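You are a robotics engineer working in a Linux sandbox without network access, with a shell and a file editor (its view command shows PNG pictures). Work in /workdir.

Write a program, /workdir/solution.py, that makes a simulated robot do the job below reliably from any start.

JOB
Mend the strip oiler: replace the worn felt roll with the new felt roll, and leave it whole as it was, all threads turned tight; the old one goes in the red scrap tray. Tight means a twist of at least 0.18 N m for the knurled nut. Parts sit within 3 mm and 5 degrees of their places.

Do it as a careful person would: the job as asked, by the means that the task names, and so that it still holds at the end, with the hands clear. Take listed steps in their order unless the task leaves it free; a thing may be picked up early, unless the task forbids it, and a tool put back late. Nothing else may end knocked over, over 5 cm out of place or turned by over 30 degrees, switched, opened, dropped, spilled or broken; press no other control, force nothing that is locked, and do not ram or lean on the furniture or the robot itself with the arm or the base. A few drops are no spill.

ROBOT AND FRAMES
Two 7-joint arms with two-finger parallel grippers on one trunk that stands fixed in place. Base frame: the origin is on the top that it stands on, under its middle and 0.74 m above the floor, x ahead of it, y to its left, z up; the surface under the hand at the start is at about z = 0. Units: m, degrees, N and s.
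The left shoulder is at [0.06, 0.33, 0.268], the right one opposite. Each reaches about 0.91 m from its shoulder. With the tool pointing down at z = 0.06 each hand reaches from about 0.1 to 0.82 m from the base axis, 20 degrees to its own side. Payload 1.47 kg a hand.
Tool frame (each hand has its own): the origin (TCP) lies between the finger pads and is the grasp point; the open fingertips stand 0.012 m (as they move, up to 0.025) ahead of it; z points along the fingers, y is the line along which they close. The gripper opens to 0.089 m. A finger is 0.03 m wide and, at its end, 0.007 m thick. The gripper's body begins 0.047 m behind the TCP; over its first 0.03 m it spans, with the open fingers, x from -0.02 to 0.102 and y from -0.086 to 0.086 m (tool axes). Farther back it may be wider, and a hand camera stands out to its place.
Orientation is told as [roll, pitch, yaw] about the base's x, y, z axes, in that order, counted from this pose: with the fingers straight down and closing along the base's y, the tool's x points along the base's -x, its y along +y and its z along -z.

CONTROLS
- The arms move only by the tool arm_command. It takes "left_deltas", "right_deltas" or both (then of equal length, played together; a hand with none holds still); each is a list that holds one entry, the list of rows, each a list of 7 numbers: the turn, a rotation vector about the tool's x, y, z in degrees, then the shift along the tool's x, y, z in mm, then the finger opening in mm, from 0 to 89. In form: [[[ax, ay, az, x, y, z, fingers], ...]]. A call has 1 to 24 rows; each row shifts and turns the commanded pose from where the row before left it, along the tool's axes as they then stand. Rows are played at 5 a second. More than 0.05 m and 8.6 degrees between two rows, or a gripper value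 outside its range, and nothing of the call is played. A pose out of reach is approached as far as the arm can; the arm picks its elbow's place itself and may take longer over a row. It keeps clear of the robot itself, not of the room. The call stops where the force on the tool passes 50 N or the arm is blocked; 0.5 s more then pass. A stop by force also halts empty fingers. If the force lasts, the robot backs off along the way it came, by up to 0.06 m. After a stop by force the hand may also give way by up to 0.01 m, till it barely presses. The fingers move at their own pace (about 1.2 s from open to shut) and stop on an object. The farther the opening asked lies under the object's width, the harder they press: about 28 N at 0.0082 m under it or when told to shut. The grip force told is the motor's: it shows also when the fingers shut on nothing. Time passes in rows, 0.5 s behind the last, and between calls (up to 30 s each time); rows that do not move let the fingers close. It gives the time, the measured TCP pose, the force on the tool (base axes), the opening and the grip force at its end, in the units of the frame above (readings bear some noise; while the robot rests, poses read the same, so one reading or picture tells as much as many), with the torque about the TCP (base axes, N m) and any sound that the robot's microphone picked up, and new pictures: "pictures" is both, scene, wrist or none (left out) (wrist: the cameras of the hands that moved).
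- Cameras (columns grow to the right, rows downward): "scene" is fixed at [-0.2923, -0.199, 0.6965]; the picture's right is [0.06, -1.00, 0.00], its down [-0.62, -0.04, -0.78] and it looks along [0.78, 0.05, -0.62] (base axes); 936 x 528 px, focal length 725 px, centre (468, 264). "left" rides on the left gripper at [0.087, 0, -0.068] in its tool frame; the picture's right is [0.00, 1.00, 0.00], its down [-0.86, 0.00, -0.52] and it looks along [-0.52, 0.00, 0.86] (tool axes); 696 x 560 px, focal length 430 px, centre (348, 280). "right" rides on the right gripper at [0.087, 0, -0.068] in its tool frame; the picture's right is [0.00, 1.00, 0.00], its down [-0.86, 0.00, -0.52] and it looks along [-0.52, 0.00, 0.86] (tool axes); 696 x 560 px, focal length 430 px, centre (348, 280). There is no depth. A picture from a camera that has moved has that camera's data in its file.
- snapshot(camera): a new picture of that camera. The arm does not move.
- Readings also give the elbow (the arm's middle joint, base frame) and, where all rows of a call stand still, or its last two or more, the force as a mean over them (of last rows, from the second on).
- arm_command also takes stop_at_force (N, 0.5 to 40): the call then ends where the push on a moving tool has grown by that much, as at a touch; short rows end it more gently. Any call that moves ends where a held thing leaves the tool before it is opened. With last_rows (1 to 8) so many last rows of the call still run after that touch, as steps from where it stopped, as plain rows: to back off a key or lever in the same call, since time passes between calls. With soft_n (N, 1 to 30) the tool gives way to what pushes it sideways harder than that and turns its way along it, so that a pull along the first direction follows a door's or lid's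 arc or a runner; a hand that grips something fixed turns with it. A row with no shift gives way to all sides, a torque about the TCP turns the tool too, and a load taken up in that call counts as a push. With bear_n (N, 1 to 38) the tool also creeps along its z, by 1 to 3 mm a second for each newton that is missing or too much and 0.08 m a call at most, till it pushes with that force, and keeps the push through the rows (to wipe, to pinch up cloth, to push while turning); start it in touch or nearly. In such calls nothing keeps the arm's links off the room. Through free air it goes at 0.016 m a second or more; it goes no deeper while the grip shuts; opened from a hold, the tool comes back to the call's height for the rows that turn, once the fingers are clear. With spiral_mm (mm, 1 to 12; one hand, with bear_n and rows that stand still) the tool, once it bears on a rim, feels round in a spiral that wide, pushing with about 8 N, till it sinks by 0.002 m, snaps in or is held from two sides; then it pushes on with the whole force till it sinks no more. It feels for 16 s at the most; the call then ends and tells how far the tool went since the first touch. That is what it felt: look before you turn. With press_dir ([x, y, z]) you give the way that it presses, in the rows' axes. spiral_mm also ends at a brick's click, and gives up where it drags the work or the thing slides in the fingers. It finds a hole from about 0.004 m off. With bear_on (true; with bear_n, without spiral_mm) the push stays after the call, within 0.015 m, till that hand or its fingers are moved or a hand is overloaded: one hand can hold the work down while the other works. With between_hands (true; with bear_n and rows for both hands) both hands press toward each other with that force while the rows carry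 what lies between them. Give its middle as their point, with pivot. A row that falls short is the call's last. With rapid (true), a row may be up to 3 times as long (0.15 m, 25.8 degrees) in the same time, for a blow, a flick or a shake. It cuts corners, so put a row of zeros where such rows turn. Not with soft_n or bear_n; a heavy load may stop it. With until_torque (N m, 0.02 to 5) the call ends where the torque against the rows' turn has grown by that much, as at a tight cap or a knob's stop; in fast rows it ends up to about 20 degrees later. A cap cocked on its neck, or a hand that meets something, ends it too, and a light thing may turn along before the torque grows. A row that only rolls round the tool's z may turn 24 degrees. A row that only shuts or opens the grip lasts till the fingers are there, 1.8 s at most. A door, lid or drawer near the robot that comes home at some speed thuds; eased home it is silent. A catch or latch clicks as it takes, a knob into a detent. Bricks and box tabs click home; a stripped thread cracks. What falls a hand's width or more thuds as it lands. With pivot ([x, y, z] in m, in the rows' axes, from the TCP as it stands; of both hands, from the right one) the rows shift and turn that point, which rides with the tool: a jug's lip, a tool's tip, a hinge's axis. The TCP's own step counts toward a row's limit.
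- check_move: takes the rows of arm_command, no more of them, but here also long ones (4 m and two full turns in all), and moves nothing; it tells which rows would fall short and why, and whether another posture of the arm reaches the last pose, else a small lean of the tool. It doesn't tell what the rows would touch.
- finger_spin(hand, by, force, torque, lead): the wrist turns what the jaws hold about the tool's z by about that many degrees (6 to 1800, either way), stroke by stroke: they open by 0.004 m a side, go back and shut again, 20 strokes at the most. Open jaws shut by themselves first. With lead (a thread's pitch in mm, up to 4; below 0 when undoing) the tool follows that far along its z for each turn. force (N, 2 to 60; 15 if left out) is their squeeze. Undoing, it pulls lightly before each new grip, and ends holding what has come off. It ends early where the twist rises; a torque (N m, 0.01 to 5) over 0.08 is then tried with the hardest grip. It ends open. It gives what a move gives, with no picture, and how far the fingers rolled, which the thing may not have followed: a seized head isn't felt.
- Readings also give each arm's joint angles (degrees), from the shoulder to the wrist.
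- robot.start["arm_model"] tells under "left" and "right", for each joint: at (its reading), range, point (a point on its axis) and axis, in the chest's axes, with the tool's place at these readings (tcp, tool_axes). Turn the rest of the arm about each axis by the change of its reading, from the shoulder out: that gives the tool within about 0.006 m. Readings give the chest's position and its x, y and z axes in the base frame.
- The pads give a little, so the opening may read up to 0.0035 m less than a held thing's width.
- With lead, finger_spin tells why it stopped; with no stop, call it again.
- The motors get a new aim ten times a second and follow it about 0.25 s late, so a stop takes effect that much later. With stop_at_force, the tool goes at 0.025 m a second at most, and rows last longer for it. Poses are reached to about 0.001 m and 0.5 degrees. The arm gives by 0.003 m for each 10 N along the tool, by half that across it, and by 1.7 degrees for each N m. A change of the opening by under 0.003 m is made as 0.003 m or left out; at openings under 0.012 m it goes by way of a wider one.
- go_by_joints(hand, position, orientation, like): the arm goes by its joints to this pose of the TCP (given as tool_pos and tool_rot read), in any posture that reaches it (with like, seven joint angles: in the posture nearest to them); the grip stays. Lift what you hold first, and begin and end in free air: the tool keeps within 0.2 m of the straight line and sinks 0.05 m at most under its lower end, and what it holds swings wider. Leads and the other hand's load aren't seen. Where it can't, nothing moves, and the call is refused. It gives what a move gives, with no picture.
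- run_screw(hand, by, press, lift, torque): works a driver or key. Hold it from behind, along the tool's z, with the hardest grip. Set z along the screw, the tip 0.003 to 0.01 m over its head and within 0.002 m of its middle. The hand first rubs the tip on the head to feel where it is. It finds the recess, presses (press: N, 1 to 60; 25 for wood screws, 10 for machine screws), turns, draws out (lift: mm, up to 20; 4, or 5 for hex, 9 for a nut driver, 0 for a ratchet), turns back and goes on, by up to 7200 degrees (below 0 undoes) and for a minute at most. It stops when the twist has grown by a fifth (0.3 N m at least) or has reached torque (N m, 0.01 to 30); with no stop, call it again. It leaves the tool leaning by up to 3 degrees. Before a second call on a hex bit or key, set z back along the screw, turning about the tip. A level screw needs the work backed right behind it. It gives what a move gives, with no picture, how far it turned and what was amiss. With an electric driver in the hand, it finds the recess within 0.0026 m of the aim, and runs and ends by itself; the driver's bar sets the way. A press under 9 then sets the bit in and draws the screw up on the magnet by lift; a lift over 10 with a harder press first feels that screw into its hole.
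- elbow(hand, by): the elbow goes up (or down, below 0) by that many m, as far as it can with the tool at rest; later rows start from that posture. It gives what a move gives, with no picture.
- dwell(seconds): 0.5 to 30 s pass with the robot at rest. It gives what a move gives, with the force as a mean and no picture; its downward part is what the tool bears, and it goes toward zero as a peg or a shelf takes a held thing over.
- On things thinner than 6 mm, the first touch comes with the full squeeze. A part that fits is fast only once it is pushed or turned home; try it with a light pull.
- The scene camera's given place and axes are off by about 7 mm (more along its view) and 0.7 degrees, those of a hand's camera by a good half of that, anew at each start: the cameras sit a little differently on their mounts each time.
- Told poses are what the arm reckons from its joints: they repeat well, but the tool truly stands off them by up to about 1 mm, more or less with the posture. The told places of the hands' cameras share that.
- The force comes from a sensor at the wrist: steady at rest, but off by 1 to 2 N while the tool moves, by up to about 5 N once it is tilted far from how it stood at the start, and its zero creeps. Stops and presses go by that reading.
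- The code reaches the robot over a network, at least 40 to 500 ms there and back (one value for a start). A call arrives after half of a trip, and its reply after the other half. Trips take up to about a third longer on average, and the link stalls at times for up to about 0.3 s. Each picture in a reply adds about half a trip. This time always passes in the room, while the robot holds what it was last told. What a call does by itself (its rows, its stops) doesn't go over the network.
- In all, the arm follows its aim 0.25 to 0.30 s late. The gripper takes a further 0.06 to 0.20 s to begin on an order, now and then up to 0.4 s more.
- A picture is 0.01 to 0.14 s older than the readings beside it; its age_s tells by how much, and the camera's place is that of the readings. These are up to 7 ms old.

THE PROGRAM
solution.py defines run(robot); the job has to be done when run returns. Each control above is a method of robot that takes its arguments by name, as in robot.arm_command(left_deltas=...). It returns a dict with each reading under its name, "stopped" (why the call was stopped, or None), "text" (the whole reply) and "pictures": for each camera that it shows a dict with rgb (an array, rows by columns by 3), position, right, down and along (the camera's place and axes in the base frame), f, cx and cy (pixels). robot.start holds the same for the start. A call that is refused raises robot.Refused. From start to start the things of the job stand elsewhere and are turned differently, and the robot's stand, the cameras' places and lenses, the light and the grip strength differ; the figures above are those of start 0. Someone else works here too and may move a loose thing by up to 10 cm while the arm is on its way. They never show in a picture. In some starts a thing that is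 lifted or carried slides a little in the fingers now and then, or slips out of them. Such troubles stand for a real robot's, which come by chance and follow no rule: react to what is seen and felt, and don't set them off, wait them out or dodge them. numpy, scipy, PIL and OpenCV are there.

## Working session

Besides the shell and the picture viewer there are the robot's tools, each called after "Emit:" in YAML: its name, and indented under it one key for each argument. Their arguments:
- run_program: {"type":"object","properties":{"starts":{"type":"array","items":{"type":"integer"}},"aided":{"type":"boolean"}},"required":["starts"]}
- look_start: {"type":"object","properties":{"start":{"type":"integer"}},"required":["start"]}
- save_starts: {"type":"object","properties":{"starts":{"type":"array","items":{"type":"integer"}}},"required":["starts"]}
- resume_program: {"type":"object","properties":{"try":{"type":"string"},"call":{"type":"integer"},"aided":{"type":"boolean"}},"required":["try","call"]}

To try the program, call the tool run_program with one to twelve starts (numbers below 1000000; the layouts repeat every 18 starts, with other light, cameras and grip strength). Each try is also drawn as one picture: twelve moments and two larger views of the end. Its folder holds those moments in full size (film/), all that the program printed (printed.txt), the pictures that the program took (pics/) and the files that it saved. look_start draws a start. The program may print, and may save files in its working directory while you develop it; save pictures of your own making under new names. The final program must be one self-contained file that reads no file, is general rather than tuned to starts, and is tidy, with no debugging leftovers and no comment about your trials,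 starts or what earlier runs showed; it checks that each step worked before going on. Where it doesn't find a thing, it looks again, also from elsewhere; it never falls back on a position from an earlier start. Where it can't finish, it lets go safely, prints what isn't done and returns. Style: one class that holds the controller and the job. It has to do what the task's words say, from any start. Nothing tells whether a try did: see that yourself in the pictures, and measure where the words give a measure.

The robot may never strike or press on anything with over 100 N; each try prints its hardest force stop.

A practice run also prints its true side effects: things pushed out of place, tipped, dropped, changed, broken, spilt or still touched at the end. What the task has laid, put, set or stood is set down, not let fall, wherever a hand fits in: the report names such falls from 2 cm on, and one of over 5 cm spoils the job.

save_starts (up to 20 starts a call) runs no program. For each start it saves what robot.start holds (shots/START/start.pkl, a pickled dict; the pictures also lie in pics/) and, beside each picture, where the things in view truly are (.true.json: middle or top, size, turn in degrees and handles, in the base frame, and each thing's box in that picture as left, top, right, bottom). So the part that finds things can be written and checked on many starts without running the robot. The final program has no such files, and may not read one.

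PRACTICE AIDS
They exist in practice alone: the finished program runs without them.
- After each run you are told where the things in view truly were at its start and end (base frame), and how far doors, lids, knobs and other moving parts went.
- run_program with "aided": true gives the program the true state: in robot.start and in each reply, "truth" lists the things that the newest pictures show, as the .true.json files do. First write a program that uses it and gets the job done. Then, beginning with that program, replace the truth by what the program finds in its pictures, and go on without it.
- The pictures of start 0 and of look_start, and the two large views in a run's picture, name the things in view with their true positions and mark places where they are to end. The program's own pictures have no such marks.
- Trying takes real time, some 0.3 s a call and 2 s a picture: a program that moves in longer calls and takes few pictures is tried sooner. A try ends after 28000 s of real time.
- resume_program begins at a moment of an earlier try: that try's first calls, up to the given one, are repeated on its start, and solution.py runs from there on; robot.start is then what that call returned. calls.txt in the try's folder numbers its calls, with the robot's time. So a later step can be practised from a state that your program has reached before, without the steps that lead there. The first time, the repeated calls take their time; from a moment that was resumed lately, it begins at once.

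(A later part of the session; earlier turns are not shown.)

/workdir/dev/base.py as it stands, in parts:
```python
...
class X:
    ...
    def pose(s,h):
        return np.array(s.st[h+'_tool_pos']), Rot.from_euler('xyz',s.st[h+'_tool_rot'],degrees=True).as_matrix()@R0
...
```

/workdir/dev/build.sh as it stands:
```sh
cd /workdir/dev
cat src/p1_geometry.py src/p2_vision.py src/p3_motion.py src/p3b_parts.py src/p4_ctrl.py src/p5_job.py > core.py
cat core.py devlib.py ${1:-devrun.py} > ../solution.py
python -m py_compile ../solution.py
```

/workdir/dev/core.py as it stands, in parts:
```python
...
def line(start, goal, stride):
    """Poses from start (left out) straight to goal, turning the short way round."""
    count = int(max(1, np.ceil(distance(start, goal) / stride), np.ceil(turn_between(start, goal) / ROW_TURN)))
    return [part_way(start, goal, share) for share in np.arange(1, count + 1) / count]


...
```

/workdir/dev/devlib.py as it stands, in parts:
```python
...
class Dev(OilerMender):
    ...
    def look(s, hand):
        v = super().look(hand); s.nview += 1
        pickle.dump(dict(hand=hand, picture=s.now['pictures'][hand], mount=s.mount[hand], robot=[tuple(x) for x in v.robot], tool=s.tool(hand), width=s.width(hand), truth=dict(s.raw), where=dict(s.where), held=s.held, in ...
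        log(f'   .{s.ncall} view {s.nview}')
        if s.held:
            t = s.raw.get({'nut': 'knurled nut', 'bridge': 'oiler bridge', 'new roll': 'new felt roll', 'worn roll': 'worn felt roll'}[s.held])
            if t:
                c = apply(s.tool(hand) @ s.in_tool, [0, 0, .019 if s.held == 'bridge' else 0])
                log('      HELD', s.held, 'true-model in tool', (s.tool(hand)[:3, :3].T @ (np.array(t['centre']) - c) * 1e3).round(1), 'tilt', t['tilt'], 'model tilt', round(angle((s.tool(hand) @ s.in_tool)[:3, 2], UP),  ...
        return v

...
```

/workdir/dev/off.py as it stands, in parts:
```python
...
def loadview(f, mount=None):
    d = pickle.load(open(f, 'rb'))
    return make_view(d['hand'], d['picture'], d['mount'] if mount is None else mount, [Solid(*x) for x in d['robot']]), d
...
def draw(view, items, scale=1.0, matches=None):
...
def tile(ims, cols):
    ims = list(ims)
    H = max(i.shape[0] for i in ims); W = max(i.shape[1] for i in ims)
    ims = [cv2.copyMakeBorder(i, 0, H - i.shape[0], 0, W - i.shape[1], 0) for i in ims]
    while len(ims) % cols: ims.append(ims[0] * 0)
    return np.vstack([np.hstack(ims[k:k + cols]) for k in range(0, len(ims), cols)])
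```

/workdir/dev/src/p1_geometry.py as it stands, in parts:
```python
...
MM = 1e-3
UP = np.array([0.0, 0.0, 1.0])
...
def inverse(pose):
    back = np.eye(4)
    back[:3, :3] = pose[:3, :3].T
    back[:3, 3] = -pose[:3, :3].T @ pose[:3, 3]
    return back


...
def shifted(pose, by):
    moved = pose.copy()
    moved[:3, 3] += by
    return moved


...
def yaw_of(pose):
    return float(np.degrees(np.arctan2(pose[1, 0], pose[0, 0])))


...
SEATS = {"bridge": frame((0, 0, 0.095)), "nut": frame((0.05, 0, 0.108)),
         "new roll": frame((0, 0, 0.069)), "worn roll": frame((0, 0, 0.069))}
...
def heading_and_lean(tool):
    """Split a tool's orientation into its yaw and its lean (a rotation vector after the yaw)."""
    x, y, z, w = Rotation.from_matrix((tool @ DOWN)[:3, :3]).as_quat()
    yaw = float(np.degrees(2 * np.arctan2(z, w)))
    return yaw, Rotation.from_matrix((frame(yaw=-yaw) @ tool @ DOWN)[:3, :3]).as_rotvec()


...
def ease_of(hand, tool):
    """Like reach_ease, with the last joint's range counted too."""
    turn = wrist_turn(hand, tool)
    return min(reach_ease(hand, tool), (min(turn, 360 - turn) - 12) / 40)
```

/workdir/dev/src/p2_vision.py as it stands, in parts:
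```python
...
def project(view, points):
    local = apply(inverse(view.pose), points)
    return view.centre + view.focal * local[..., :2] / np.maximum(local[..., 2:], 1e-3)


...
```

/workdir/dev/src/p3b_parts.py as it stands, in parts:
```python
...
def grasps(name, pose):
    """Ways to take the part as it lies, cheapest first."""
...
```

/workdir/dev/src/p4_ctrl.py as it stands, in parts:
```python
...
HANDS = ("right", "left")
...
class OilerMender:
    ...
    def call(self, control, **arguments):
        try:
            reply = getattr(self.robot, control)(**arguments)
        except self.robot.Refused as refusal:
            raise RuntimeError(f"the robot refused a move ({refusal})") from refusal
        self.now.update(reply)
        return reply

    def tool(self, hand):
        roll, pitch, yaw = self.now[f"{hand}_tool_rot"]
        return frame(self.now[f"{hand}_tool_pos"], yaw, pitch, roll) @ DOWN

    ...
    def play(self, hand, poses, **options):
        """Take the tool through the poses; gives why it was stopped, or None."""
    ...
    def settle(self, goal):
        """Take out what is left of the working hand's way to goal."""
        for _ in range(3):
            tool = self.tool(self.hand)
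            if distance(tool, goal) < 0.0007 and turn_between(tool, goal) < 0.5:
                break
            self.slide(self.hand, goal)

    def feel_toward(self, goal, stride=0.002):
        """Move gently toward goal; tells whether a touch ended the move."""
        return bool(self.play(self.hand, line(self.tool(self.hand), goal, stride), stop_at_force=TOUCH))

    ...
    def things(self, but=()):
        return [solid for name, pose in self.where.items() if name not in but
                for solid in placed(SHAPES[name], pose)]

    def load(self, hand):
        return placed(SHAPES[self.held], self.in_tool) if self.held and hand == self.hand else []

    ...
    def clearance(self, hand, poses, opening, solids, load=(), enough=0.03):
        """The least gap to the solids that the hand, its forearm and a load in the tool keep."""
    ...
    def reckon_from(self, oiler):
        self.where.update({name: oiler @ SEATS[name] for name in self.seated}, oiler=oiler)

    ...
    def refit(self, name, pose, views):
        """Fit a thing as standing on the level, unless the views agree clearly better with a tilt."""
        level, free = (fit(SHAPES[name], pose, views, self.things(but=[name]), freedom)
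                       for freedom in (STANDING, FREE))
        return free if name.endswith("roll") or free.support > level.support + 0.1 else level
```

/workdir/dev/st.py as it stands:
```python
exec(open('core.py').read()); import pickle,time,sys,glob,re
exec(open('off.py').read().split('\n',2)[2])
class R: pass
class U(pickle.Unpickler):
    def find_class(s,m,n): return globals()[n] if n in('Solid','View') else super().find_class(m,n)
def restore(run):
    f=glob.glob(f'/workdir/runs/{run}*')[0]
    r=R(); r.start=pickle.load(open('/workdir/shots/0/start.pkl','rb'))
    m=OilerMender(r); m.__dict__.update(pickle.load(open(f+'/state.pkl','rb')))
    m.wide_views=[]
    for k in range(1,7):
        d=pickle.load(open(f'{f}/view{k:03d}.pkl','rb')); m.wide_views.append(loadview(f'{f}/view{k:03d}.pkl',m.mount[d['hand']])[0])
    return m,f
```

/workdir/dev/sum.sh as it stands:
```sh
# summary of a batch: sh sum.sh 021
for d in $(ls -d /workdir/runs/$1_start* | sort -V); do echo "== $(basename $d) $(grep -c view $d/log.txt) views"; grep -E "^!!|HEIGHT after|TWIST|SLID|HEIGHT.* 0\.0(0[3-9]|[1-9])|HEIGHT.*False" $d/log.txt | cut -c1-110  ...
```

Emit:
run_program:
  starts: [2,4,9,10,11,12,13,14,15,16,17,6]
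  aided: true

```text
start 2: the program ran to its end; ended at 681 s after 204 calls; force stops 0; side effects: none; picture: runs/021_start2/film.png
truly, at the start (base frame, m): new felt roll middle [0.494, 0.131, 0.018], turned -116.0 degrees; oiler bridge middle [0.52, 0.051, 0.114], turned -168.0 degrees; knurled nut middle [0.471, 0.041, 0.108], turned -168.0 degrees; worn felt roll middle [0.52, 0.051, 0.069], turned -168.0 degrees; scrap top [0.297, 0.009, 0.004], turned -173.0 degrees; leaflet middle [0.621, -0.143, 0.133], turned -168.0 degrees; red scrap tray middle [0.297, 0.009, 0.015], turned -173.0 degrees
truly, at the end (base frame, m): new felt roll middle [0.521, 0.051, 0.069], turned -168.0 degrees; oiler bridge middle [0.521, 0.051, 0.114], turned -168.0 degrees; knurled nut middle [0.471, 0.041, 0.108], turned -164.0 degrees; worn felt roll middle [0.296, 0.01, 0.022], turned -173.0 degrees; scrap top [0.297, 0.009, 0.004], turned -173.0 degrees

start 4: the program ran to its end; ended at 333 s after 104 calls; force stops 0; side effects: none; picture: runs/021_start4/film.png
truly, at the start (base frame, m): new felt roll middle [0.27, -0.017, 0.018], turned 102.0 degrees; oiler bridge middle [0.28, -0.171, 0.114], turned -51.0 degrees; knurled nut middle [0.312, -0.21, 0.108], turned -51.0 degrees; worn felt roll middle [0.28, -0.171, 0.069], turned -51.0 degrees; scrap top [0.296, -0.376, 0.004], turned -48.0 degrees; leaflet middle [0.465, -0.021, 0.133], turned -51.0 degrees; red scrap tray middle [0.296, -0.376, 0.015], turned -48.0 degrees; roll rest middle [0.126, -0.013, 0.017], turned -51.0 degrees
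truly, at the end (base frame, m): new felt roll middle [0.27, -0.017, 0.018], turned 102.0 degrees; oiler bridge middle [0.28, -0.171, 0.114], turned -51.0 degrees; knurled nut middle [0.358, -0.252, 0.008], turned -87.0 degrees; worn felt roll middle [0.28, -0.171, 0.069], turned -51.0 degrees; scrap top [0.296, -0.376, 0.004], turned -48.0 degrees; red scrap tray middle [0.296, -0.376, 0.015], turned -48.0 degrees; leaflet middle [0.465, -0.021, 0.133], turned -51.0 degrees; roll rest middle [0.126, -0.013, 0.017], turned -51.0 degrees
Trying again: the nut slipped out of the fingers.
Trying again: neither hand can get at the nut.
Trying again: neither hand can get at the nut.
Trying again: neither hand can get at the nut.
Trying again: neither hand can get at the nut.
FAILED neither hand can get at the nut

start 9: the program ran to its end; ended at 730 s after 256 calls; force stops 0; side effects: none; picture: runs/021_start9/film.png
truly, at the start (base frame, m): new felt roll middle [0.206, 0.055, 0.018], turned 90.0 degrees; oiler bridge middle [0.33, 0.05, 0.114], turned -143.0 degrees; knurled nut middle [0.29, 0.02, 0.108], turned -143.0 degrees; worn felt roll middle [0.33, 0.05, 0.069], turned -143.0 degrees; scrap top [0.111, -0.117, 0.004], turned -165.0 degrees; roll rest middle [0.494, 0.198, 0.017], turned -143.0 degrees; leaflet middle [0.54, -0.041, 0.133], turned -141.0 degrees
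truly, at the end (base frame, m): new felt roll middle [0.33, 0.05, 0.069], turned -143.0 degrees; oiler bridge middle [0.33, 0.05, 0.114], turned -143.0 degrees; knurled nut middle [0.29, 0.02, 0.108], turned -110.0 degrees; worn felt roll middle [0.113, -0.119, 0.022], turned -164.0 degrees; scrap top [0.111, -0.117, 0.004], turned -165.0 degrees
Trying again: the bridge slipped out of the fingers.
Trying again: the new roll has moved.

start 10: the program ran to its end; ended at 672 s after 186 calls; force stops 0; side effects: none; picture: runs/021_start10/film.png
truly, at the start (base frame, m): new felt roll middle [0.579, 0.092, 0.018], turned -86.0 degrees; oiler bridge middle [0.517, -0.008, 0.114], turned -175.0 degrees; knurled nut middle [0.467, -0.013, 0.108], turned -175.0 degrees; worn felt roll middle [0.517, -0.008, 0.069], turned -175.0 degrees; leaflet middle [0.616, -0.163, 0.133], turned -166.0 degrees; red scrap tray middle [0.234, 0.019, 0.015], turned -176.0 degrees
truly, at the end (base frame, m): new felt roll middle [0.516, -0.008, 0.069], turned -175.0 degrees; oiler bridge middle [0.296, 0.212, 0.024], turned -175.0 degrees; knurled nut middle [0.436, 0.132, 0.008], turned 0.0 degrees; worn felt roll middle [0.234, 0.019, 0.022], turned -176.0 degrees; scrap top [0.234, 0.019, 0.004], turned -176.0 degrees; leaflet middle [0.616, -0.163, 0.133], turned -166.0 degrees; roll rest middle [0.734, 0.032, 0.017], turned -175.0 degrees; red scrap tray middle [0.234, 0.019, 0.015], turned -176.0 degrees
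Trying again: the right hand fell short (out of reach).
Trying again: neither hand can get at the new roll.
Trying again: neither hand can get at the new roll.
Trying again: neither hand can get at the new roll.
Trying again: neither hand can get at the new roll.
FAILED neither hand can get at the new roll

start 11: the program ran to its end; ended at 776 s after 216 calls; force stops 0; side effects: none; picture: runs/021_start11/film.png
truly, at the start (base frame, m): new felt roll middle [0.216, -0.109, 0.018], turned 146.0 degrees; oiler bridge middle [0.359, -0.12, 0.114], turned -36.0 degrees; knurled nut middle [0.399, -0.15, 0.108], turned -36.0 degrees; worn felt roll middle [0.359, -0.12, 0.069], turned -36.0 degrees; scrap top [0.597, -0.232, 0.004], turned -20.0 degrees; leaflet middle [0.389, 0.061, 0.133], turned -32.0 degrees; red scrap tray middle [0.597, -0.232, 0.015], turned -20.0 degrees
truly, at the end (base frame, m): new felt roll middle [0.359, -0.12, 0.069], turned 143.0 degrees; oiler bridge middle [0.36, -0.12, 0.114], turned -36.0 degrees; knurled nut middle [0.399, -0.15, 0.108], turned -126.0 degrees; worn felt roll middle [0.599, -0.232, 0.022], turned -110.0 degrees; scrap top [0.597, -0.232, 0.004], turned -20.0 degrees

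start 12: the program ran to its end; ended at 738 s after 226 calls; force stops 0; side effects: none; picture: runs/021_start12/film.png
truly, at the start (base frame, m): new felt roll middle [0.174, 0.101, 0.018], turned -53.0 degrees; oiler bridge middle [0.303, -0.136, 0.114], turned -53.0 degrees; knurled nut middle [0.333, -0.176, 0.108], turned -53.0 degrees; worn felt roll middle [0.303, -0.136, 0.069], turned -53.0 degrees; scrap top [0.359, -0.392, 0.004], turned -26.0 degrees; leaflet middle [0.51, -0.065, 0.133], turned -57.0 degrees; red scrap tray middle [0.359, -0.392, 0.015], turned -26.0 degrees; roll rest middle [0.154, 0.027, 0.017], turned -53.0 degrees
truly, at the end (base frame, m): new felt roll middle [0.303, -0.136, 0.069], turned -53.0 degrees; oiler bridge middle [0.303, -0.137, 0.114], turned -53.0 degrees; knurled nut middle [0.333, -0.176, 0.108], turned -33.0 degrees; worn felt roll middle [0.358, -0.392, 0.022], turned -116.0 degrees; scrap top [0.36, -0.392, 0.004], turned -26.0 degrees; red scrap tray middle [0.36, -0.392, 0.015], turned -26.0 degrees

start 13: the program ran to its end; ended at 390 s after 133 calls; force stops 0; side effects: so worn is still touched; picture: runs/021_start13/film.png
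truly, at the start (base frame, m): new felt roll middle [0.215, 0.122, 0.018], turned 69.0 degrees; oiler bridge middle [0.315, -0.076, 0.114], turned -43.0 degrees; knurled nut middle [0.352, -0.11, 0.108], turned -43.0 degrees; worn felt roll middle [0.315, -0.076, 0.069], turned -43.0 degrees; scrap top [0.346, -0.272, 0.004], turned -66.0 degrees; leaflet middle [0.49, 0.009, 0.133], turned -48.0 degrees; red scrap tray middle [0.346, -0.272, 0.015], turned -66.0 degrees
truly, at the end (base frame, m): new felt roll middle [0.215, 0.122, 0.018], turned 69.0 degrees; oiler bridge middle [0.556, -0.356, 0.024], turned 137.0 degrees; knurled nut middle [0.436, -0.174, 0.008], turned 137.0 degrees; worn felt roll middle [0.346, -0.272, 0.022], turned -66.0 degrees; scrap top [0.347, -0.272, 0.004], turned -66.0 degrees; red scrap tray middle [0.347, -0.272, 0.015], turned -66.0 degrees; leaflet middle [0.49, 0.009, 0.133], turned -48.0 degrees; roll rest middle [0.14, 0.059, 0.017], turned -43.0 degrees
Trying again: the right hand fell short (stopped in row 5 (right hand): the held thing left the tool; the commanded pose is now the measured one).
Trying again: the worn roll did not come to rest in its place.
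Trying again: the worn roll did not come to rest in its place.
Trying again: the worn roll did not come to rest in its place.
Trying again: the worn roll did not come to rest in its place.
FAILED the worn roll did not come to rest in its place

start 14: the program ran to its end; ended at 847 s after 246 calls; force stops 0; side effects: none; picture: runs/021_start14/film.png
truly, at the start (base frame, m): new felt roll middle [0.194, -0.146, 0.018], turned 122.0 degrees; oiler bridge middle [0.34, -0.092, 0.114], turned -58.0 degrees; knurled nut middle [0.367, -0.134, 0.108], turned -58.0 degrees; worn felt roll middle [0.34, -0.092, 0.069], turned -58.0 degrees; scrap top [0.416, -0.286, 0.004], turned -61.0 degrees; leaflet middle [0.527, -0.05, 0.133], turned -53.0 degrees; red scrap tray middle [0.416, -0.286, 0.015], turned -61.0 degrees; roll rest middle [0.205, 0.083, 0.017], turned -58.0 degrees
truly, at the end (base frame, m): new felt roll middle [0.341, -0.092, 0.069], turned 122.0 degrees; oiler bridge middle [0.34, -0.092, 0.114], turned -58.0 degrees; knurled nut middle [0.367, -0.134, 0.108], turned 143.0 degrees; worn felt roll middle [0.416, -0.285, 0.022], turned -61.0 degrees; scrap top [0.416, -0.286, 0.004], turned -61.0 degrees; red scrap tray middle [0.416, -0.286, 0.015], turned -61.0 degrees

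start 15: the program ran to its end; ended at 658 s after 204 calls; force stops 0; side effects: none; picture: runs/021_start15/film.png
truly, at the start (base frame, m): new felt roll middle [0.612, 0.018, 0.018], turned -166.0 degrees; oiler bridge middle [0.521, 0.078, 0.114], turned -167.0 degrees; knurled nut middle [0.472, 0.067, 0.108], turned -167.0 degrees; worn felt roll middle [0.521, 0.078, 0.069], turned -167.0 degrees; scrap top [0.331, 0.159, 0.004], turned 163.0 degrees; leaflet middle [0.565, -0.124, 0.133], turned -166.0 degrees; red scrap tray middle [0.331, 0.159, 0.015], turned 163.0 degrees
truly, at the end (base frame, m): new felt roll middle [0.52, 0.078, 0.069], turned 13.0 degrees; oiler bridge middle [0.521, 0.078, 0.114], turned -167.0 degrees; knurled nut middle [0.472, 0.067, 0.108], turned -156.0 degrees; worn felt roll middle [0.332, 0.16, 0.022], turned 163.0 degrees; scrap top [0.331, 0.159, 0.004], turned 163.0 degrees

start 16: the program ran to its end; ended at 800 s after 229 calls; force stops 0; side effects: none; picture: runs/021_start16/film.png
truly, at the start (base frame, m): new felt roll middle [0.206, -0.094, 0.018], turned 0.0 degrees; oiler bridge middle [0.325, -0.151, 0.114], turned -48.0 degrees; knurled nut middle [0.359, -0.188, 0.108], turned -48.0 degrees; worn felt roll middle [0.325, -0.151, 0.069], turned -48.0 degrees; scrap top [0.482, -0.395, 0.004], turned -68.0 degrees; leaflet middle [0.466, -0.052, 0.133], turned -47.0 degrees; red scrap tray middle [0.482, -0.395, 0.015], turned -68.0 degrees; roll rest middle [0.164, -0.001, 0.017], turned -48.0 degrees
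truly, at the end (base frame, m): new felt roll middle [0.325, -0.15, 0.069], turned -48.0 degrees; oiler bridge middle [0.326, -0.151, 0.114], turned -49.0 degrees; knurled nut middle [0.359, -0.188, 0.108], turned 48.0 degrees; worn felt roll middle [0.483, -0.395, 0.022], turned -68.0 degrees; scrap top [0.482, -0.395, 0.004], turned -68.0 degrees; red scrap tray middle [0.482, -0.395, 0.015], turned -68.0 degrees
Trying again: the bridge has moved.

start 17: the program ran to its end; ended at 722 s after 215 calls; force stops 0; side effects: none; picture: runs/021_start17/film.png
truly, at the start (base frame, m): new felt roll middle [0.453, -0.096, 0.018], turned 169.0 degrees; oiler bridge middle [0.373, -0.179, 0.114], turned -49.0 degrees; knurled nut middle [0.406, -0.216, 0.108], turned -49.0 degrees; worn felt roll middle [0.373, -0.179, 0.069], turned -49.0 degrees; scrap top [0.375, -0.393, 0.004], turned -16.0 degrees; leaflet middle [0.576, -0.046, 0.133], turned -47.0 degrees; red scrap tray middle [0.375, -0.393, 0.015], turned -16.0 degrees; roll rest middle [0.213, -0.026, 0.017], turned -49.0 degrees
truly, at the end (base frame, m): new felt roll middle [0.373, -0.179, 0.069], turned -49.0 degrees; oiler bridge middle [0.373, -0.179, 0.114], turned -49.0 degrees; knurled nut middle [0.406, -0.216, 0.108], turned 75.0 degrees; worn felt roll middle [0.375, -0.394, 0.022], turned -136.0 degrees; scrap top [0.375, -0.393, 0.004], turned -16.0 degrees; red scrap tray middle [0.375, -0.393, 0.015], turned -16.0 degrees

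start 6: the program ran to its end; ended at 352 s after 114 calls; force stops 0; side effects: none; picture: runs/021_start6/film.png
truly, at the start (base frame, m): new felt roll middle [0.247, -0.269, 0.018], turned -24.0 degrees; oiler bridge middle [0.31, -0.092, 0.114], turned -47.0 degrees; knurled nut middle [0.344, -0.128, 0.108], turned -47.0 degrees; worn felt roll middle [0.31, -0.092, 0.069], turned -47.0 degrees; scrap top [0.413, -0.298, 0.004], turned -73.0 degrees; leaflet middle [0.486, 0.036, 0.133], turned -47.0 degrees; red scrap tray middle [0.413, -0.298, 0.015], turned -73.0 degrees
truly, at the end (base frame, m): new felt roll middle [0.247, -0.269, 0.018], turned -24.0 degrees; oiler bridge middle [0.19, 0.189, 0.024], turned 133.0 degrees; knurled nut middle [0.45, -0.152, 0.008], turned -51.0 degrees; worn felt roll middle [0.31, -0.092, 0.069], turned -47.0 degrees; scrap top [0.413, -0.298, 0.004], turned -73.0 degrees; roll rest middle [0.144, 0.055, 0.017], turned -47.0 degrees; leaflet middle [0.486, 0.036, 0.133], turned -47.0 degrees
Trying again: the right hand fell short (out of reach).
Trying again: the right hand fell short (out of reach).
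Trying again: the right hand fell short (out of reach).
Trying again: the right hand fell short (out of reach).
Trying again: the right hand fell short (out of reach).
FAILED the right hand fell short (out of reach)
```

```bash
cd /workdir/dev; sh sum.sh 021; echo; grep -h HELD ../runs/021_start*/log.txt | awk '{$1=$1};1' | sed 's/true-model in tool//' | awk -F'[][]' '{split($2,a," "); m=0; for(i in a){v=a[i]<0?-a[i]:a[i]; if(v>m)m=v}; if(m>2.2)print}' | head -30
```

```text
== 021_start2 41 views
   TWIST 0.27
== 021_start4 26 views
!! the nut slipped out of the fingers|!! neither hand can get at the nut|!! neither hand can get at the nut|!! neither hand can get at the nut|!! neither hand can get at the nut|!! neither hand can get at the nut
== 021_start6 16 views
   SLID nut|!! the right hand fell short (out of reach)|!! the right hand fell short (out of reach)|!! the right hand fell short (out of reach)|!! the right hand fell short (out of reach)|!! the right hand fell short (out of reach)|!! the right hand fell short (out of reach)
== 021_start9 50 views
!! the bridge slipped out of the fingers|!! the new roll has moved|   SLID new roll|   TWIST 0.3
== 021_start10 41 views
   SLID nut|   HEIGHT new roll True 0.0177|   HEIGHT after spiral -0.0002|!! the right hand fell short (out of reach)|!! neither hand can get at the new roll|!! neither hand can get at the new roll|!! neither hand can get at the new roll|!! neither hand can get at the new roll|!! neither hand can get at the new roll
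== 021_start11 41 views
   HEIGHT bridge True 0.0245|   HEIGHT after spiral 0.0|   TWIST 0.33
== 021_start12 41 views
   SLID nut|   SLID bridge|   SLID bridge|   HEIGHT bridge True 0.0122|   HEIGHT after spiral -0.0002|   TWIST 0.25
== 021_start13 26 views
!! the right hand fell short (stopped in row 5 (right hand): the held thing left the tool; the commanded pose |   HEIGHT worn roll True 0.0184|!! the worn roll did not come to rest in its place|   HEIGHT worn roll True 0.0184|!! the worn roll did not come to rest in its place|   HEIGHT worn roll True 0.0184|!! the worn roll did not come to rest in its place|   HEIGHT worn roll True 0.0185|!! the worn roll did not come to rest in its place|   HEIGHT worn roll True 0.0184|!! the worn roll did not come to rest in its place
== 021_start14 48 views
   TWIST 0.35000000000000003
== 021_start15 40 views
   TWIST 0.3
== 021_start16 45 views
!! the bridge has moved|   HEIGHT bridge True 0.0103|   HEIGHT after spiral -0.0001|   TWIST 0.29
== 021_start17 41 views
   HEIGHT new roll True 0.0146|   HEIGHT after spiral 0.0001|   TWIST 0.33

HELD nut  [-0.7 -0.1 2.9] tilt 1 model tilt 0.7
HELD bridge  [-0.3 0.4 3. ] tilt 0 model tilt 0.0
HELD bridge  [-1. 0.5 3. ] tilt 0 model tilt 0.4
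HELD worn roll  [-0.8 -0.3 18.2] tilt 1 model tilt 0.2
HELD worn roll  [-0.8 -0.3 18.2] tilt 1 model tilt 0.2
HELD worn roll  [-0.4 -0.2 18.4] tilt 1 model tilt 0.2
HELD worn roll  [-0.4 -0.2 18.4] tilt 1 model tilt 0.2
HELD worn roll  [-0.5 0.5 18.4] tilt 1 model tilt 0.2
HELD worn roll  [-0.5 0.5 18.4] tilt 1 model tilt 0.2
HELD worn roll  [-0. 0.6 18.1] tilt 1 model tilt 0.2
HELD worn roll  [-0. 0.6 18.1] tilt 1 model tilt 0.2
HELD worn roll  [-0.3 0.2 18.4] tilt 1 model tilt 0.4
HELD worn roll  [-0.3 0.2 17.4] tilt 1 model tilt 0.4
HELD nut  [-0.2 -1.2 2.6] tilt 1 model tilt 0.6
HELD worn roll  [-0.7 1. 3.4] tilt 0 model tilt 0.2
HELD worn roll  [-1.6 0.7 2.4] tilt 0 model tilt 0.2
HELD new roll  [ 0.1 -0.1 2.7] tilt 135 model tilt 0.1
```

```bash
cd /workdir; grep -B7 -A32 -m1 "^!!" runs/021_start4/log.txt | cut -c1-210 | sed 's/ F \[[^]]*\] M \[[^]]*\]//'; python - <<'E'
import pickle,glob
f=sorted(glob.glob('/workdir/runs/021_start4/view*.pkl'))[-1]
print(pickle.load(open(f,'rb'))['truth']['knurled nut'])
E
```

```text
   .53 t278.1 arm_co r n8 {'stop_at_force': 15} [0.3109, -0.2097, 0.1861] [-0.6, 0.4, 50.3] w 0.026 27.7 q [82, -55, -48, 153, -39, 76, -169]  
>> see_in_hand
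   .54 view 11
      HELD nut true-model in tool [ 0.6  0.2 -0.9] tilt 1 model tilt 0.9
      fit nut v1 sup 0.95 n57 at [ 310.7 -210.7  166.1] yaw 50.3 moved [-0.8 -1.   1. ] [ 1.3 -0.6 -0. ]
>> put bench
   .56 t283.3 arm_co r n24  [0.3645, -0.2497, 0.1863] [-0.3, 0.3, -86.8] w 0.0 16.5 q [51, -34, -34, 150, -20, 61, -61] stopped in row 21 (right hand): the held thing l
!! the nut slipped out of the fingers
>> recover
>> take nut bench
>> locate nut
   .58 t284.5 arm_co r n2  [0.3641, -0.25, 0.2308] [-0.2, 0.3, -86.8] w 0.0 22.3 q [51, -36, -31, 144, -18, 69, -61]  
   .59 t285.6 arm_co r n2  [0.352, -0.2039, 0.2292] [0.2, 0.1, -75.3] w 0.0 22.0 q [56, -35, -28, 144, -17, 68, -66]  
   .60 t286.6 arm_co r n2  [0.3517, -0.2045, 0.1743] [-0.4, -0.2, -75.4] w 0.0 21.9 q [56, -30, -31, 150, -18, 58, -66]  
   .61 t288.6 arm_co r n1  [0.3521, -0.2041, 0.1747] [-0.4, -0.1, -75.5] w 0.0887 0.0 q [57, -31, -32, 150, -19, 58, -66]  
   .62 view 12
   .64 t292.1 arm_co r n13  [0.4101, -0.2377, 0.1744] [-0.1, 0.0, -165.4] w 0.0887 0.0 q [38, -18, -22, 143, -8, 54, 7]  
   .65 view 13
   .67 t295.6 arm_co r n13  [0.3767, -0.2964, 0.1743] [0.0, -0.2, 104.9] w 0.0887 0.0 q [20, -27, -13, 151, -7, 55, 87]  
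   .68 view 14
      fit nut v3 sup 0.98 n93 at [ 357.8 -251.8    8. ] yaw -2.9 moved [-0.4  1.3  0. ] [ 0.   0.  -2.9]
      fit nut v3 sup 0.97 n93 at [ 357.8 -251.8    8. ] yaw 85.9 moved [-0.4  1.3  0. ] [ 0.   0.  -4.1]
      fit nut v3 sup 0.96 n93 at [ 357.8 -251.8    8. ] yaw 173.7 moved [-0.4  1.4  0. ] [ 0.   0.  -6.3]
      fit nut v3 sup 0.97 n93 at [ 357.8 -251.8    8. ] yaw -97.4 moved [-0.4  1.4  0. ] [ 0.   0.  -7.4]
      fit nut v3 sup 0.95 n93 at [ 357.8 -251.8    8. ] yaw -4.1 moved [ 0. -0.  0.] [ 0.   0.  -1.2]
      fit nut v3 sup 0.97 n93 at [ 357.6 -251.9    7.2] yaw -2.5 moved [-0.2 -0.  -0.8] [-0.1  0.3  0.4]
!! neither hand can get at the nut
>> recover
>> take nut bench
>> locate nut
   .70 t298.0 arm_co r n1  [0.3696, -0.2983, 0.1739] [-0.1, -0.1, 105.0] w 0.0887 0.0 q [19, -29, -13, 152, -7, 56, 87]  
   .71 view 15
   .73 t301.7 arm_co r n13  [0.4041, -0.2399, 0.1745] [-0.1, -0.3, -165.3] w 0.0887 0.1 q [40, -20, -25, 144, -10, 54, 8]  
   .74 view 16
   .76 t305.3 arm_co r n13  [0.3463, -0.2058, 0.1741] [0.2, -0.1, -75.5] w 0.0887 0.1 q [58, -33, -32, 152, -20, 58, -64]  
   .77 view 17
      fit nut v3 sup 0.96 n93 at [ 357.8 -251.8    8. ] yaw -4.1 moved [-0.1  0.   0. ] [ 0.   0.  -4.1]
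      fit nut v3 sup 0.98 n93 at [ 357.8 -251.8    8. ] yaw 87.6 moved [-0.  0.  0.] [ 0.   0.  -2.4]
      fit nut v3 sup 0.98 n93 at [ 357.8 -251.8    8. ] yaw 177.3 moved [-0.1 -0.   0. ] [ 0.   0.  -2.7]
      fit nut v3 sup 0.97 n93 at [ 357.8 -251.8    8. ] yaw -93.8 moved [-0.1  0.   0. ] [ 0.   0.  -3.8]
{'name': 'knurled nut', 'centre': [0.358, -0.252, 0.008], 'size': [0.026, 0.026, 0.016], 'yaw': -87.0, 'tilt': 0, 'foot_top_z': [0.0, 0.016]}
```

```bash
cd /workdir; F='s/ F \[[^]]*\] M \[[^]]*\]//'; grep -B5 -A2 -m1 "^!!" runs/021_start9/log.txt | cut -c1-210 | sed "$F"; grep -m3 "TRUTH oiler" runs/021_start9/log.txt;  echo; grep -B5 -A6 -m1 "^!!" runs/021_start13/log.txt | cut -c1-260 | sed "$F"; echo; grep -B9 -A7 -m1 "^!!" runs/021_start6/log.txt | cut -c1-210 | sed "$F"; echo; grep -B12 -A12 -m1 "^!!" runs/021_start10/log.txt | cut -c1-210 | sed "$F"
```

```text
   .69 view 14
      HELD bridge true-model in tool [ 0.9 -0.5 -0.2] tilt 0 model tilt 0.0
      fit bridge v1 sup 0.91 n179 at [329.9  50.6 140.3] yaw -143.2 moved [0.4 0.5 0.5] [-0.4 -0.1  0.3]
>> put bench
   .71 t305.4 arm_co l n11  [0.3545, 0.2282, 0.1745] [0.5, -0.3, -143.4] w 0.0 14.6 q [-5, -30, 23, 152, 14, 57, 44] stopped in row 8 (left hand): the held thing left the t
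!! the bridge slipped out of the fingers
>> recover
>> take bridge bench

   .93 t339.6 arm_co r n1  [0.3159, -0.0757, 0.128] [0.0, 0.0, 137.0] w 0.0515 0.0 q [23, -13, 22, 148, 7, 45, 82]  
   .94 t343.2 arm_co r n15 {'stop_at_force': 4.0} [0.3156, -0.0754, 0.083] [0.1, 0.0, 137.5] w 0.0515 0.1 q [22, -6, 23, 150, 4, 35, 84]  
>> grip worn roll
   .95 t345.2 arm_co r n1  [0.3158, -0.0761, 0.083] [0.2, 0.0, 137.5] w 0.036 27.4 q [22, -6, 23, 150, 4, 36, 84]  
   .96 t346.7 arm_co r n8 {'stop_at_force': 15} [0.316, -0.0762, 0.108] [0.3, 0.0, 137.4] w 0.0313 28.1 q [22, -10, 23, 149, 6, 41, 83] stopped in row 5 (right hand): the held thing left the tool; the commanded pose is
!! the right hand fell short (stopped in row 5 (right hand): the held thing left the tool; the commanded pose is now the measured one)
>> recover
   .97 t348.4 arm_co r n5  [0.3163, -0.076, 0.153] [0.2, 0.0, 137.4] w 0.0313 28.3 q [23, -16, 22, 146, 8, 50, 81]  
>> put tray
   .99 t349.6 arm_co r n1  [0.316, -0.0761, 0.1602] [0.2, 0.0, 137.5] w 0.0313 27.4 q [23, -17, 21, 145, 8, 51, 81]  
   .100 t351.9 arm_co r n8  [0.3464, -0.2733, 0.1596] [0.2, 0.0, 113.9] w 0.0313 27.7 q [6, -31, 5, 157, 3, 54, 75]  
   .101 t353.1 arm_co r n3  [0.3463, -0.273, 0.0812] [0.2, 0.1, 114.0] w 0.0313 27.6 q [6, -19, 6, 163, 3, 36, 75]  

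   check right hand would fall short: row 3 (row 3: the arm would meet the other arm; short by 0.024 m and 0.0 degrees; another posture of the arm reaches the last pose)
   .87 t334.8 arm_co l n9  [0.1366, 0.6202, 0.41] [0.1, 0.1, -72.5] w 0.0887 0.1 q [-51, -34, -15, 116, -8, 97, 42]  
   check right hand would fall short: row 2, 3 (row 2: the arm would meet the other arm; short by 0.003 m and 0.0 degrees; another posture of the arm reaches the last pose)
   check right hand would fall short: row 1 (row 1: the arm would meet the other arm; short by 0.005 m and 0.0 degrees; another posture of the arm reaches the last pose)
   check right hand would fall short: row 2, 3 (row 2: the arm would meet the other arm; short by 0.003 m and 0.0 degrees; another posture of the arm reaches the last pose)
   check right hand would fall short: row 2, 3 (row 2: the arm would meet the other arm; short by 0.003 m and 0.0 degrees; another posture of the arm reaches the last pose)
   check right hand would fall short: row 1 (row 1: the arm would meet the other arm; short by 0.005 m and 0.0 degrees; another posture of the arm reaches the last pose)
   check right hand would fall short: row 1 (row 1: the arm would meet the other arm; short by 0.005 m and 0.0 degrees; another posture of the arm reaches the last pose)
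   .94 t340.0 arm_co r n11  [0.189, 0.187, 0.132] [0.2, 0.3, 134.0] w 0.0516 0.1 q [94, 19, -19, 110, 8, 52, 117]  
!! the right hand fell short (out of reach)
>> recover
   .95 t340.8 arm_co r n5  [0.189, 0.1871, 0.1316] [0.2, 0.3, 134.0] w 0.0516 0.0 q [94, 19, -19, 110, 8, 52, 117]  
>> take worn roll tray
   check right hand would fall short: row 1 (row 1: the arm would meet the other arm; short by 0.028 m and 0.0 degrees; another posture of the arm reaches the last pose)
   .98 t342.4 arm_co r n1  [0.189, 0.187, 0.1316] [0.2, 0.3, 134.0] w 0.0516 0.0 q [94, 19, -19, 110, 8, 52, 117]  
!! the right hand fell short (out of reach)
>> recover

   .132 t461.7 arm_co r n13  [0.5173, -0.008, 0.16] [0.2, -0.5, -174.5] w 0.0364 27.8 q [14, 23, 25, 101, -11, 59, 37]  
   .133 t463.0 arm_co r n2  [0.5176, -0.0084, 0.1288] [0.2, -0.4, -174.5] w 0.0364 28.4 q [14, 25, 24, 103, -12, 55, 38]  
>> see_in_hand
   .134 view 26
      HELD new roll true-model in tool [ 0.4 -0.7  0.4] tilt 8 model tilt 0.3
      fit new roll v1 sup 0.67 n174 at [518.   -8.  114.9] yaw -174.7 moved [0.4 0.7 0.5] [ 0.1  0.1 -0.2]
   .135 t467.7 arm_co r n24 {'stop_at_force': 4.0} [0.5172, -0.0078, 0.1011] [0.2, -0.4, -174.5] w 0.0364 28.3 q [15, 27, 23, 104, -13, 51, 38] stopped in row 16 (right
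   HEIGHT new roll True 0.0177
   .136 t486.8 arm_co r n3 {'bear_n': 5, 'spiral_mm': 4, 'press_dir': [0.006981260297961552, -0.00349056635051103, 0.999969538511651]} [0.5159, -0.0081, 0.0832] [0.5, 0.8, -174.6] F [3.2, -9.6, 3.8] M [-0.08, 0
   HEIGHT after spiral -0.0002
   .137 t488.9 arm_co r n1  [0.5159, -0.0082, 0.0831] [0.5, 0.7, -174.6] w 0.0439 0.1 q [17, 28, 21, 106, -14, 48, 39]  
   .138 t490.8 arm_co r n5  [0.5125, -0.002, 0.1266] [-0.2, 0.5, -175.1] w 0.0439 0.1 q [16, 24, 22, 104, -11, 53, 39]  
!! the right hand fell short (out of reach)
>> recover
   .139 t492.7 arm_co r n5  [0.5129, -0.002, 0.1719] [-0.3, 0.6, -175.1] w 0.0439 0.1 q [16, 21, 23, 101, -9, 59, 37]  
>> take new roll seat
>> locate new roll
   .141 t494.5 arm_co r n2  [0.5121, -0.0016, 0.2142] [-0.2, 0.5, -175.1] w 0.0439 0.0 q [16, 19, 23, 97, -8, 65, 36]  
   .142 t497.2 arm_co r n9  [0.5446, -0.0475, 0.2149] [-0.1, -0.2, 124.9] w 0.0439 0.0 q [19, 18, 13, 96, -4, 66, 88]  
   .143 t499.0 arm_co r n1  [0.5446, -0.0475, 0.2145] [0.0, -0.2, 125.0] w 0.0884 0.1 q [19, 18, 13, 96, -4, 66, 88]  
   .144 view 27
   .146 t503.3 arm_co r n13  [0.5566, 0.0193, 0.2144] [0.1, -0.2, -144.9] w 0.0884 0.1 q [16, 30, 26, 81, -13, 72, 8]  
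   .147 view 28
   .149 t507.8 arm_co r n13  [0.4906, 0.0299, 0.2141] [-0.1, -0.1, -54.9] w 0.0884 0.0 q [2, 24, 45, 95, -18, 68, -73]  
   .150 view 29
```

```bash
cd /workdir/dev; cat > t15.py <<'E'
exec(open('st.py').read())
m,f=restore('021_start4')
print(m.hand, {k:(v[:3,3].round(3),round(yaw_of(v))) for k,v in m.where.items()})
print((inverse(m.where['oiler'])@m.where['nut'])[:3,3])
sol=m.things(but=['nut'])
for g in grasps('nut',m.where['nut'])[::2]:
    print(round(heading_and_lean(inverse(m.where['oiler'])@g.tool)[0]), [round(ease_of(h,g.tool),2) for h in HANDS], round(m.clearance('right',[g.tool],38,sol)*1e3,1))
E
python t15.py
```

```text
right {'leaflet': (array([ 0.465, -0.022,  0.   ]), -51), 'worn roll': (array([ 0.28 , -0.171,  0.069]), -51), 'bridge': (array([ 0.28 , -0.171,  0.095]), -51), 'oiler': (array([ 0.28 , -0.171,  0.   ]), -51), 'tray': (array([ 0.295, -0.377,  0.   ]), 132), 'rest': (array([ 0.125, -0.013,  0.   ]), 129), 'new roll': (array([ 0.27 , -0.017,  0.018]), -78), 'nut': (array([ 0.358, -0.252,  0.008]), 85)}
[0.11119292 0.00991378 0.008     ]
136 [1.0, 0.48] -9.3
121 [1.0, 0.48] -11.6
-29 [1.0, 0.12] -5.7
166 [1.0, 0.48] -4.5
-14 [1.0, -0.25] -5.7
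181 [1.0, 0.48] -3.1
-89 [1.0, 0.48] -9.3
16 [0.94, 0.4] -12.7
76 [-0.04, 0.48] -11.4
211 [1.0, 0.48] -5.2
31 [0.56, 0.48] -6.8
226 [1.0, 0.48] -4.8
```

```bash
cd /workdir/dev; grep -m1 "spiral_mm" ../runs/021_start10/log.txt | cut -c170-900; grep -h "spiral_mm" ../runs/021_start1[1267]/log.txt | sed 's/.*}\( \[0\.\)/\1/' | cut -c1-260; cat > exp.py <<'E'
def run(robot):
    m=Dev(robot); h=m.hand='right'
    m.opening[h]=0
    z0=0.0834; hover=shifted(m.tool(h),(z0+.045-m.tool(h)[2,3])*UP)
    def st(tag,r): print('  ',tag,round(r['time_s'],1),(r['stopped'] or '')[:90],((m.tool(h)[:3,3]-hover[:3,3]+[0,0,.045])*1e3).round(1),r[h+'_ft_force'],r[h+'_tool_rot'])
    for k,(dx,dy) in enumerate(((0,0),(0,2),(2.5,0),(-2.5,-2))):
        if k:
            s=shifted(hover,[dx*MM,dy*MM,0]); m.settle(s); m.feel_toward(shifted(s,-.051*UP),.0022)
        st(f'touch {dx,dy}',m.now)
        r=m.call('arm_command',right_deltas=[[[0,0,0,0,0,0,0]]*20],bear_n=7,soft_n=2); m.aim[h]=m.tool(h); st('soft',r)
        if m.tool(h)[2,3]>z0+.0025:
            r=m.call('arm_command',right_deltas=[[[0,0,0,0,0,0,0]]*3],bear_n=5,spiral_mm=4); m.aim[h]=m.tool(h); st('spiral',r)
            r=m.call('arm_command',right_deltas=[[[0,0,0,0,0,0,0]]*10],bear_n=4,soft_n=1); m.aim[h]=m.tool(h); st('relax',r)
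        m.play(h,line(m.tool(h),shifted(m.tool(h),[0,0,hover[2,3]-m.tool(h)[2,3]]),.006)); st('up',m.now)
    print(r['text'][:300])
E
sh build.sh exp.py
```

```text
8, -174.6] F [3.2, -9.6, 3.8] M [-0.08, 0.13, 0.42] w 0.0364 28.0 q [17, 28, 21, 106, -14, 48, 40]  {'the right tool went since the first touch': [-0.001, 0.0, -0.0004]}
 [0.36, -0.121, 0.1312] [-0.1, 0.5, -36.0] F [-0.6, -0.3, -0.9] M [0.0, -0.07, -0.01] w 0.0283 27.4 q [59, -12, -24, 146, -6, 46, -104] stopped in row 3 (right hand): it sank and bears again, or is held from two sides; the commanded pose is now the measured on
 [0.3034, -0.1369, 0.1306] [0.0, 0.1, -52.4] F [0.2, 1.8, -1.8] M [-0.04, -0.06, -0.06] w 0.0286 27.8 q [64, -26, -27, 156, -15, 48, -77] stopped in row 3 (right hand): it sank and bears again, or is held from two sides; the commanded pose is now the measured 
 [0.3258, -0.1518, 0.1307] [0.1, -0.1, -48.2] F [1.2, 0.0, -1.9] M [0.14, 0.08, 0.04] w 0.0285 28.1 q [35, -21, -1, 155, -1, 46, -97] stopped in row 3 (right hand): it sank and bears again, or is held from two sides; the commanded pose is now the measured one 
 [0.3773, -0.1844, 0.0898] [0.6, -0.9, -49.2] F [0.9, 2.4, 2.5] M [0.0, -0.14, -0.21] w 0.036 28.1 q [17, -9, 8, 153, 1, 36, -107]  {'the right tool went since the first touch': [-0.0011, -0.0001, -0.0002]}
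```

Emit:
resume_program:
  try: "021_start10"
  call: 135
  aided: true

```text
start 10: the program ran to its end; ended at 540 s after 23 calls; force stops 0; side effects: so new is still touched; picture: runs/022_start10/film.png
truly, at the start (base frame, m): new felt roll middle [0.579, 0.092, 0.018], turned -86.0 degrees; oiler bridge middle [0.517, -0.008, 0.114], turned -175.0 degrees; knurled nut middle [0.467, -0.013, 0.108], turned -175.0 degrees; worn felt roll middle [0.517, -0.008, 0.069], turned -175.0 degrees; leaflet middle [0.616, -0.163, 0.133], turned -166.0 degrees; red scrap tray middle [0.234, 0.019, 0.015], turned -176.0 degrees
truly, at the end (base frame, m): new felt roll middle [0.517, -0.008, 0.113], turned -175.0 degrees; oiler bridge middle [0.296, 0.212, 0.024], turned -175.0 degrees; knurled nut middle [0.436, 0.132, 0.008], turned 0.0 degrees; worn felt roll middle [0.234, 0.019, 0.022], turned -176.0 degrees; scrap top [0.234, 0.019, 0.004], turned -176.0 degrees; leaflet middle [0.616, -0.163, 0.133], turned -166.0 degrees; roll rest middle [0.734, 0.032, 0.017], turned -175.0 degrees; red scrap tray middle [0.234, 0.019, 0.015], turned -176.0 degrees
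   touch (0, 0) 467.7 stopped in row 16 (right hand): the force on the tool changed by as much as was asked; the [ 0.   0.  17.9] [-0.7, -0.4, -0.5] [0.2, -0.4, -174.5]
   soft 472.6  [-0.4 -0.3  0.1] [-2.7, -0.9, 7.4] [-0.1, -0.1, -174.7]
   up 475.2  [-1.5 -1.2 39.8] [-0.1, -0.2, -0.9] [0.3, -0.3, -174.7]
   touch (0, 2) 479.7 stopped in row 12 (right hand): the force on the tool changed by as much as was asked; the [ 0.1  1.9 26.2] [-0.7, -0.6, 1.1] [0.3, -0.2, -174.7]
   soft 484.6  [-0.5  2.1 24.9] [0.3, 0.2, 4.9] [-0.1, 1.4, -174.9]
   spiral 489.9 stopped in row 3 (right hand): it sank and bears again, or is held from two sides; the com [ 0.  -0.1  4.6] [1.0, -0.7, 1.0] [0.9, -6.5, -175.0]
   relax 492.9  [ 0.  -0.1  4.4] [1.2, 0.2, 3.2] [0.7, -6.1, -174.9]
   up 495.1  [-0.2 -1.3 43.5] [-0.3, -0.1, -0.5] [0.5, -6.5, -174.9]
   touch (2.5, 0) 501.2 stopped in row 9 (right hand): the force on the tool changed by as much as was asked; the  [ 2.9 -0.2 30.1] [-1.0, -0.7, 0.8] [0.4, -0.4, -174.3]
   soft 506.2  [ 2.6 -0.4 29.5] [0.3, 0.7, 4.4] [0.2, 0.7, -174.4]
   spiral 513.0 stopped in row 3 (right hand): it sank and bears again, or is held from two sides; the com [-1.4 -1.6 19.8] [1.6, 1.7, -1.3] [0.2, -1.8, -174.1]
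   relax 515.9  [-0.9 -0.5  9.1] [0.2, 0.4, -0.8] [-0.1, -2.3, -174.9]
   up 518.0  [-0.8 -0.6 45.4] [-0.1, -0.3, -0.9] [-0.1, -2.3, -175.0]
   touch (-2.5, -2) 523.3 stopped in row 10 (right hand): the force on the tool changed by as much as was asked; the [-2.9 -2.1 30.9] [-0.1, -0.1, -0.5] [0.4, -0.6, -174.3]
   soft 528.2  [-1.  -2.9 23.9] [0.4, -2.1, 6.8] [0.2, -2.8, -174.8]
   spiral 534.0 stopped in row 3 (right hand): it sank and bears again, or is held from two sides; the com [-1.4 -0.8  3. ] [-0.5, 0.3, 0.6] [-0.9, 4.5, -175.1]
   relax 536.9  [-1.2 -0.8  2.8] [-0.6, -0.5, 2.7] [-0.9, 4.2, -175.1]
   up 539.4  [-1.8 -0.2 44.3] [-0.2, -0.1, -0.8] [-0.9, 4.2, -175.1]
time_s: 536.9
left_tool_pos: [0.3313, 0.456, 0.4112]
left_tool_rot: [0.2, 0.1, -122.4]
left_ft_force: [0.0, 0.0, 0.2]
left_mean force: [-0.07, 0.04, 0.18]
left_moment: [0.0, 0.0, 0.0]
left_grip_width: 0.0889
left_finger_force: 0.0
left_joint angles: [-15.0, -32.2, -6.4, 115.8, -3.4, 96.0, 36.8]
left
```

```bash
cd /workdir/dev; cat > t16.py <<'E'
exec(open('st.py').read())
def views_of(f,ks): return [loadview(f'{f}/view{k:03d}.pkl') for k in ks]
m,f=restore('018_start9')
L=views_of(f,(12,13,14)); V=[v for v,d in L]; print(L[0][1]['truth']['knurled nut'])
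m.seated={'bridge','worn roll'}
seat=m.where['oiler']@SEATS['nut']
for rise in (0,.008,.016,.024):
    r=m.refit('nut',shifted(seat,rise*UP),V); print(rise,round(r.support,2),r.count,None if r.pose is None else ((r.pose[:3,3]-seat[:3,3])*1e3).round(1))
ims=[]
for v in V:
    im=draw(v,[('nut',shifted(seat,.0077*UP),(0,0,255))],3); c=(project(v,seat[:3,3])*3).astype(int); ims.append(im[max(c[1]-150,0):c[1]+150,max(c[0]-150,0):c[0]+150])
m,f=restore('021_start4')
for v,d in views_of(f,(12,13,14)):
    im=draw(v,[],4); c=(project(v,m.where['nut'][:3,3])*4).astype(int); ims.append(im[max(c[1]-150,0):c[1]+150,max(c[0]-150,0):c[0]+150])
cv2.imwrite('/workdir/view/a.png',tile(ims,3))
for run in ('021_start2','021_start11','021_start12','021_start14','021_start15','021_start16','021_start17'):
    m,f=restore(run); L=views_of(f,(7,8,9,10)); V=[v._replace(pose=v.told@m.mount[v.hand]) for v,d in L if not d['held']]
    m.where.pop('new roll',0); m.seated={'nut','bridge','worn roll'}; m.reckon_from(m.where['oiler']); seat=m.where['nut']; o=[]
    for rise in (0,.008):
        r=m.refit('nut',shifted(seat,rise*UP),V); o+=[round(r.support,2),r.count,None if r.pose is None else ((r.pose[:3,3]-seat[:3,3])*1e3).round(1)]
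    print(run,*o)
E
sh build.sh; python t16.py
```

```text
{'name': 'knurled nut', 'centre': [0.29, 0.02, 0.116], 'size': [0.026, 0.026, 0.016], 'yaw': -64.0, 'tilt': 0, 'foot_top_z': [0.108, 0.124]}
0 0.97 63 [ 0.3 -0.2  7.5]
0.008 0.97 62 [ 0.3 -0.1  7.5]
0.016 0.97 65 [ 0.2 -0.1  7.4]
0.024 0.39 77 [-0.1  1.  10.9]
021_start2 0.98 52 [-0.2 -0.1  0. ] 0.94 53 [-0.1 -0.   0. ]
021_start11 0.92 76 [ 0.2 -0.2  0. ] 0.92 75 [ 0.1 -0.3 -0.1]
021_start12 0.9 81 [ 0.3 -0.2  0. ] 0.9 80 [-0.  -0.2 -0.1]
021_start14 0.93 85 [ 0.2 -0.2  0. ] 0.94 87 [ 0.2 -0.2 -0.2]
021_start15 0.95 64 [-0.2 -0.   0. ] 0.97 64 [-0.2 -0.1 -0. ]
021_start16 0.88 89 [ 0.2 -0.4  0. ] 0.91 89 [ 0.2 -0.4 -0.2]
021_start17 0.92 79 [ 0.  -0.2  0. ] 0.96 78 [ 0.  -0.2 -0.1]
```

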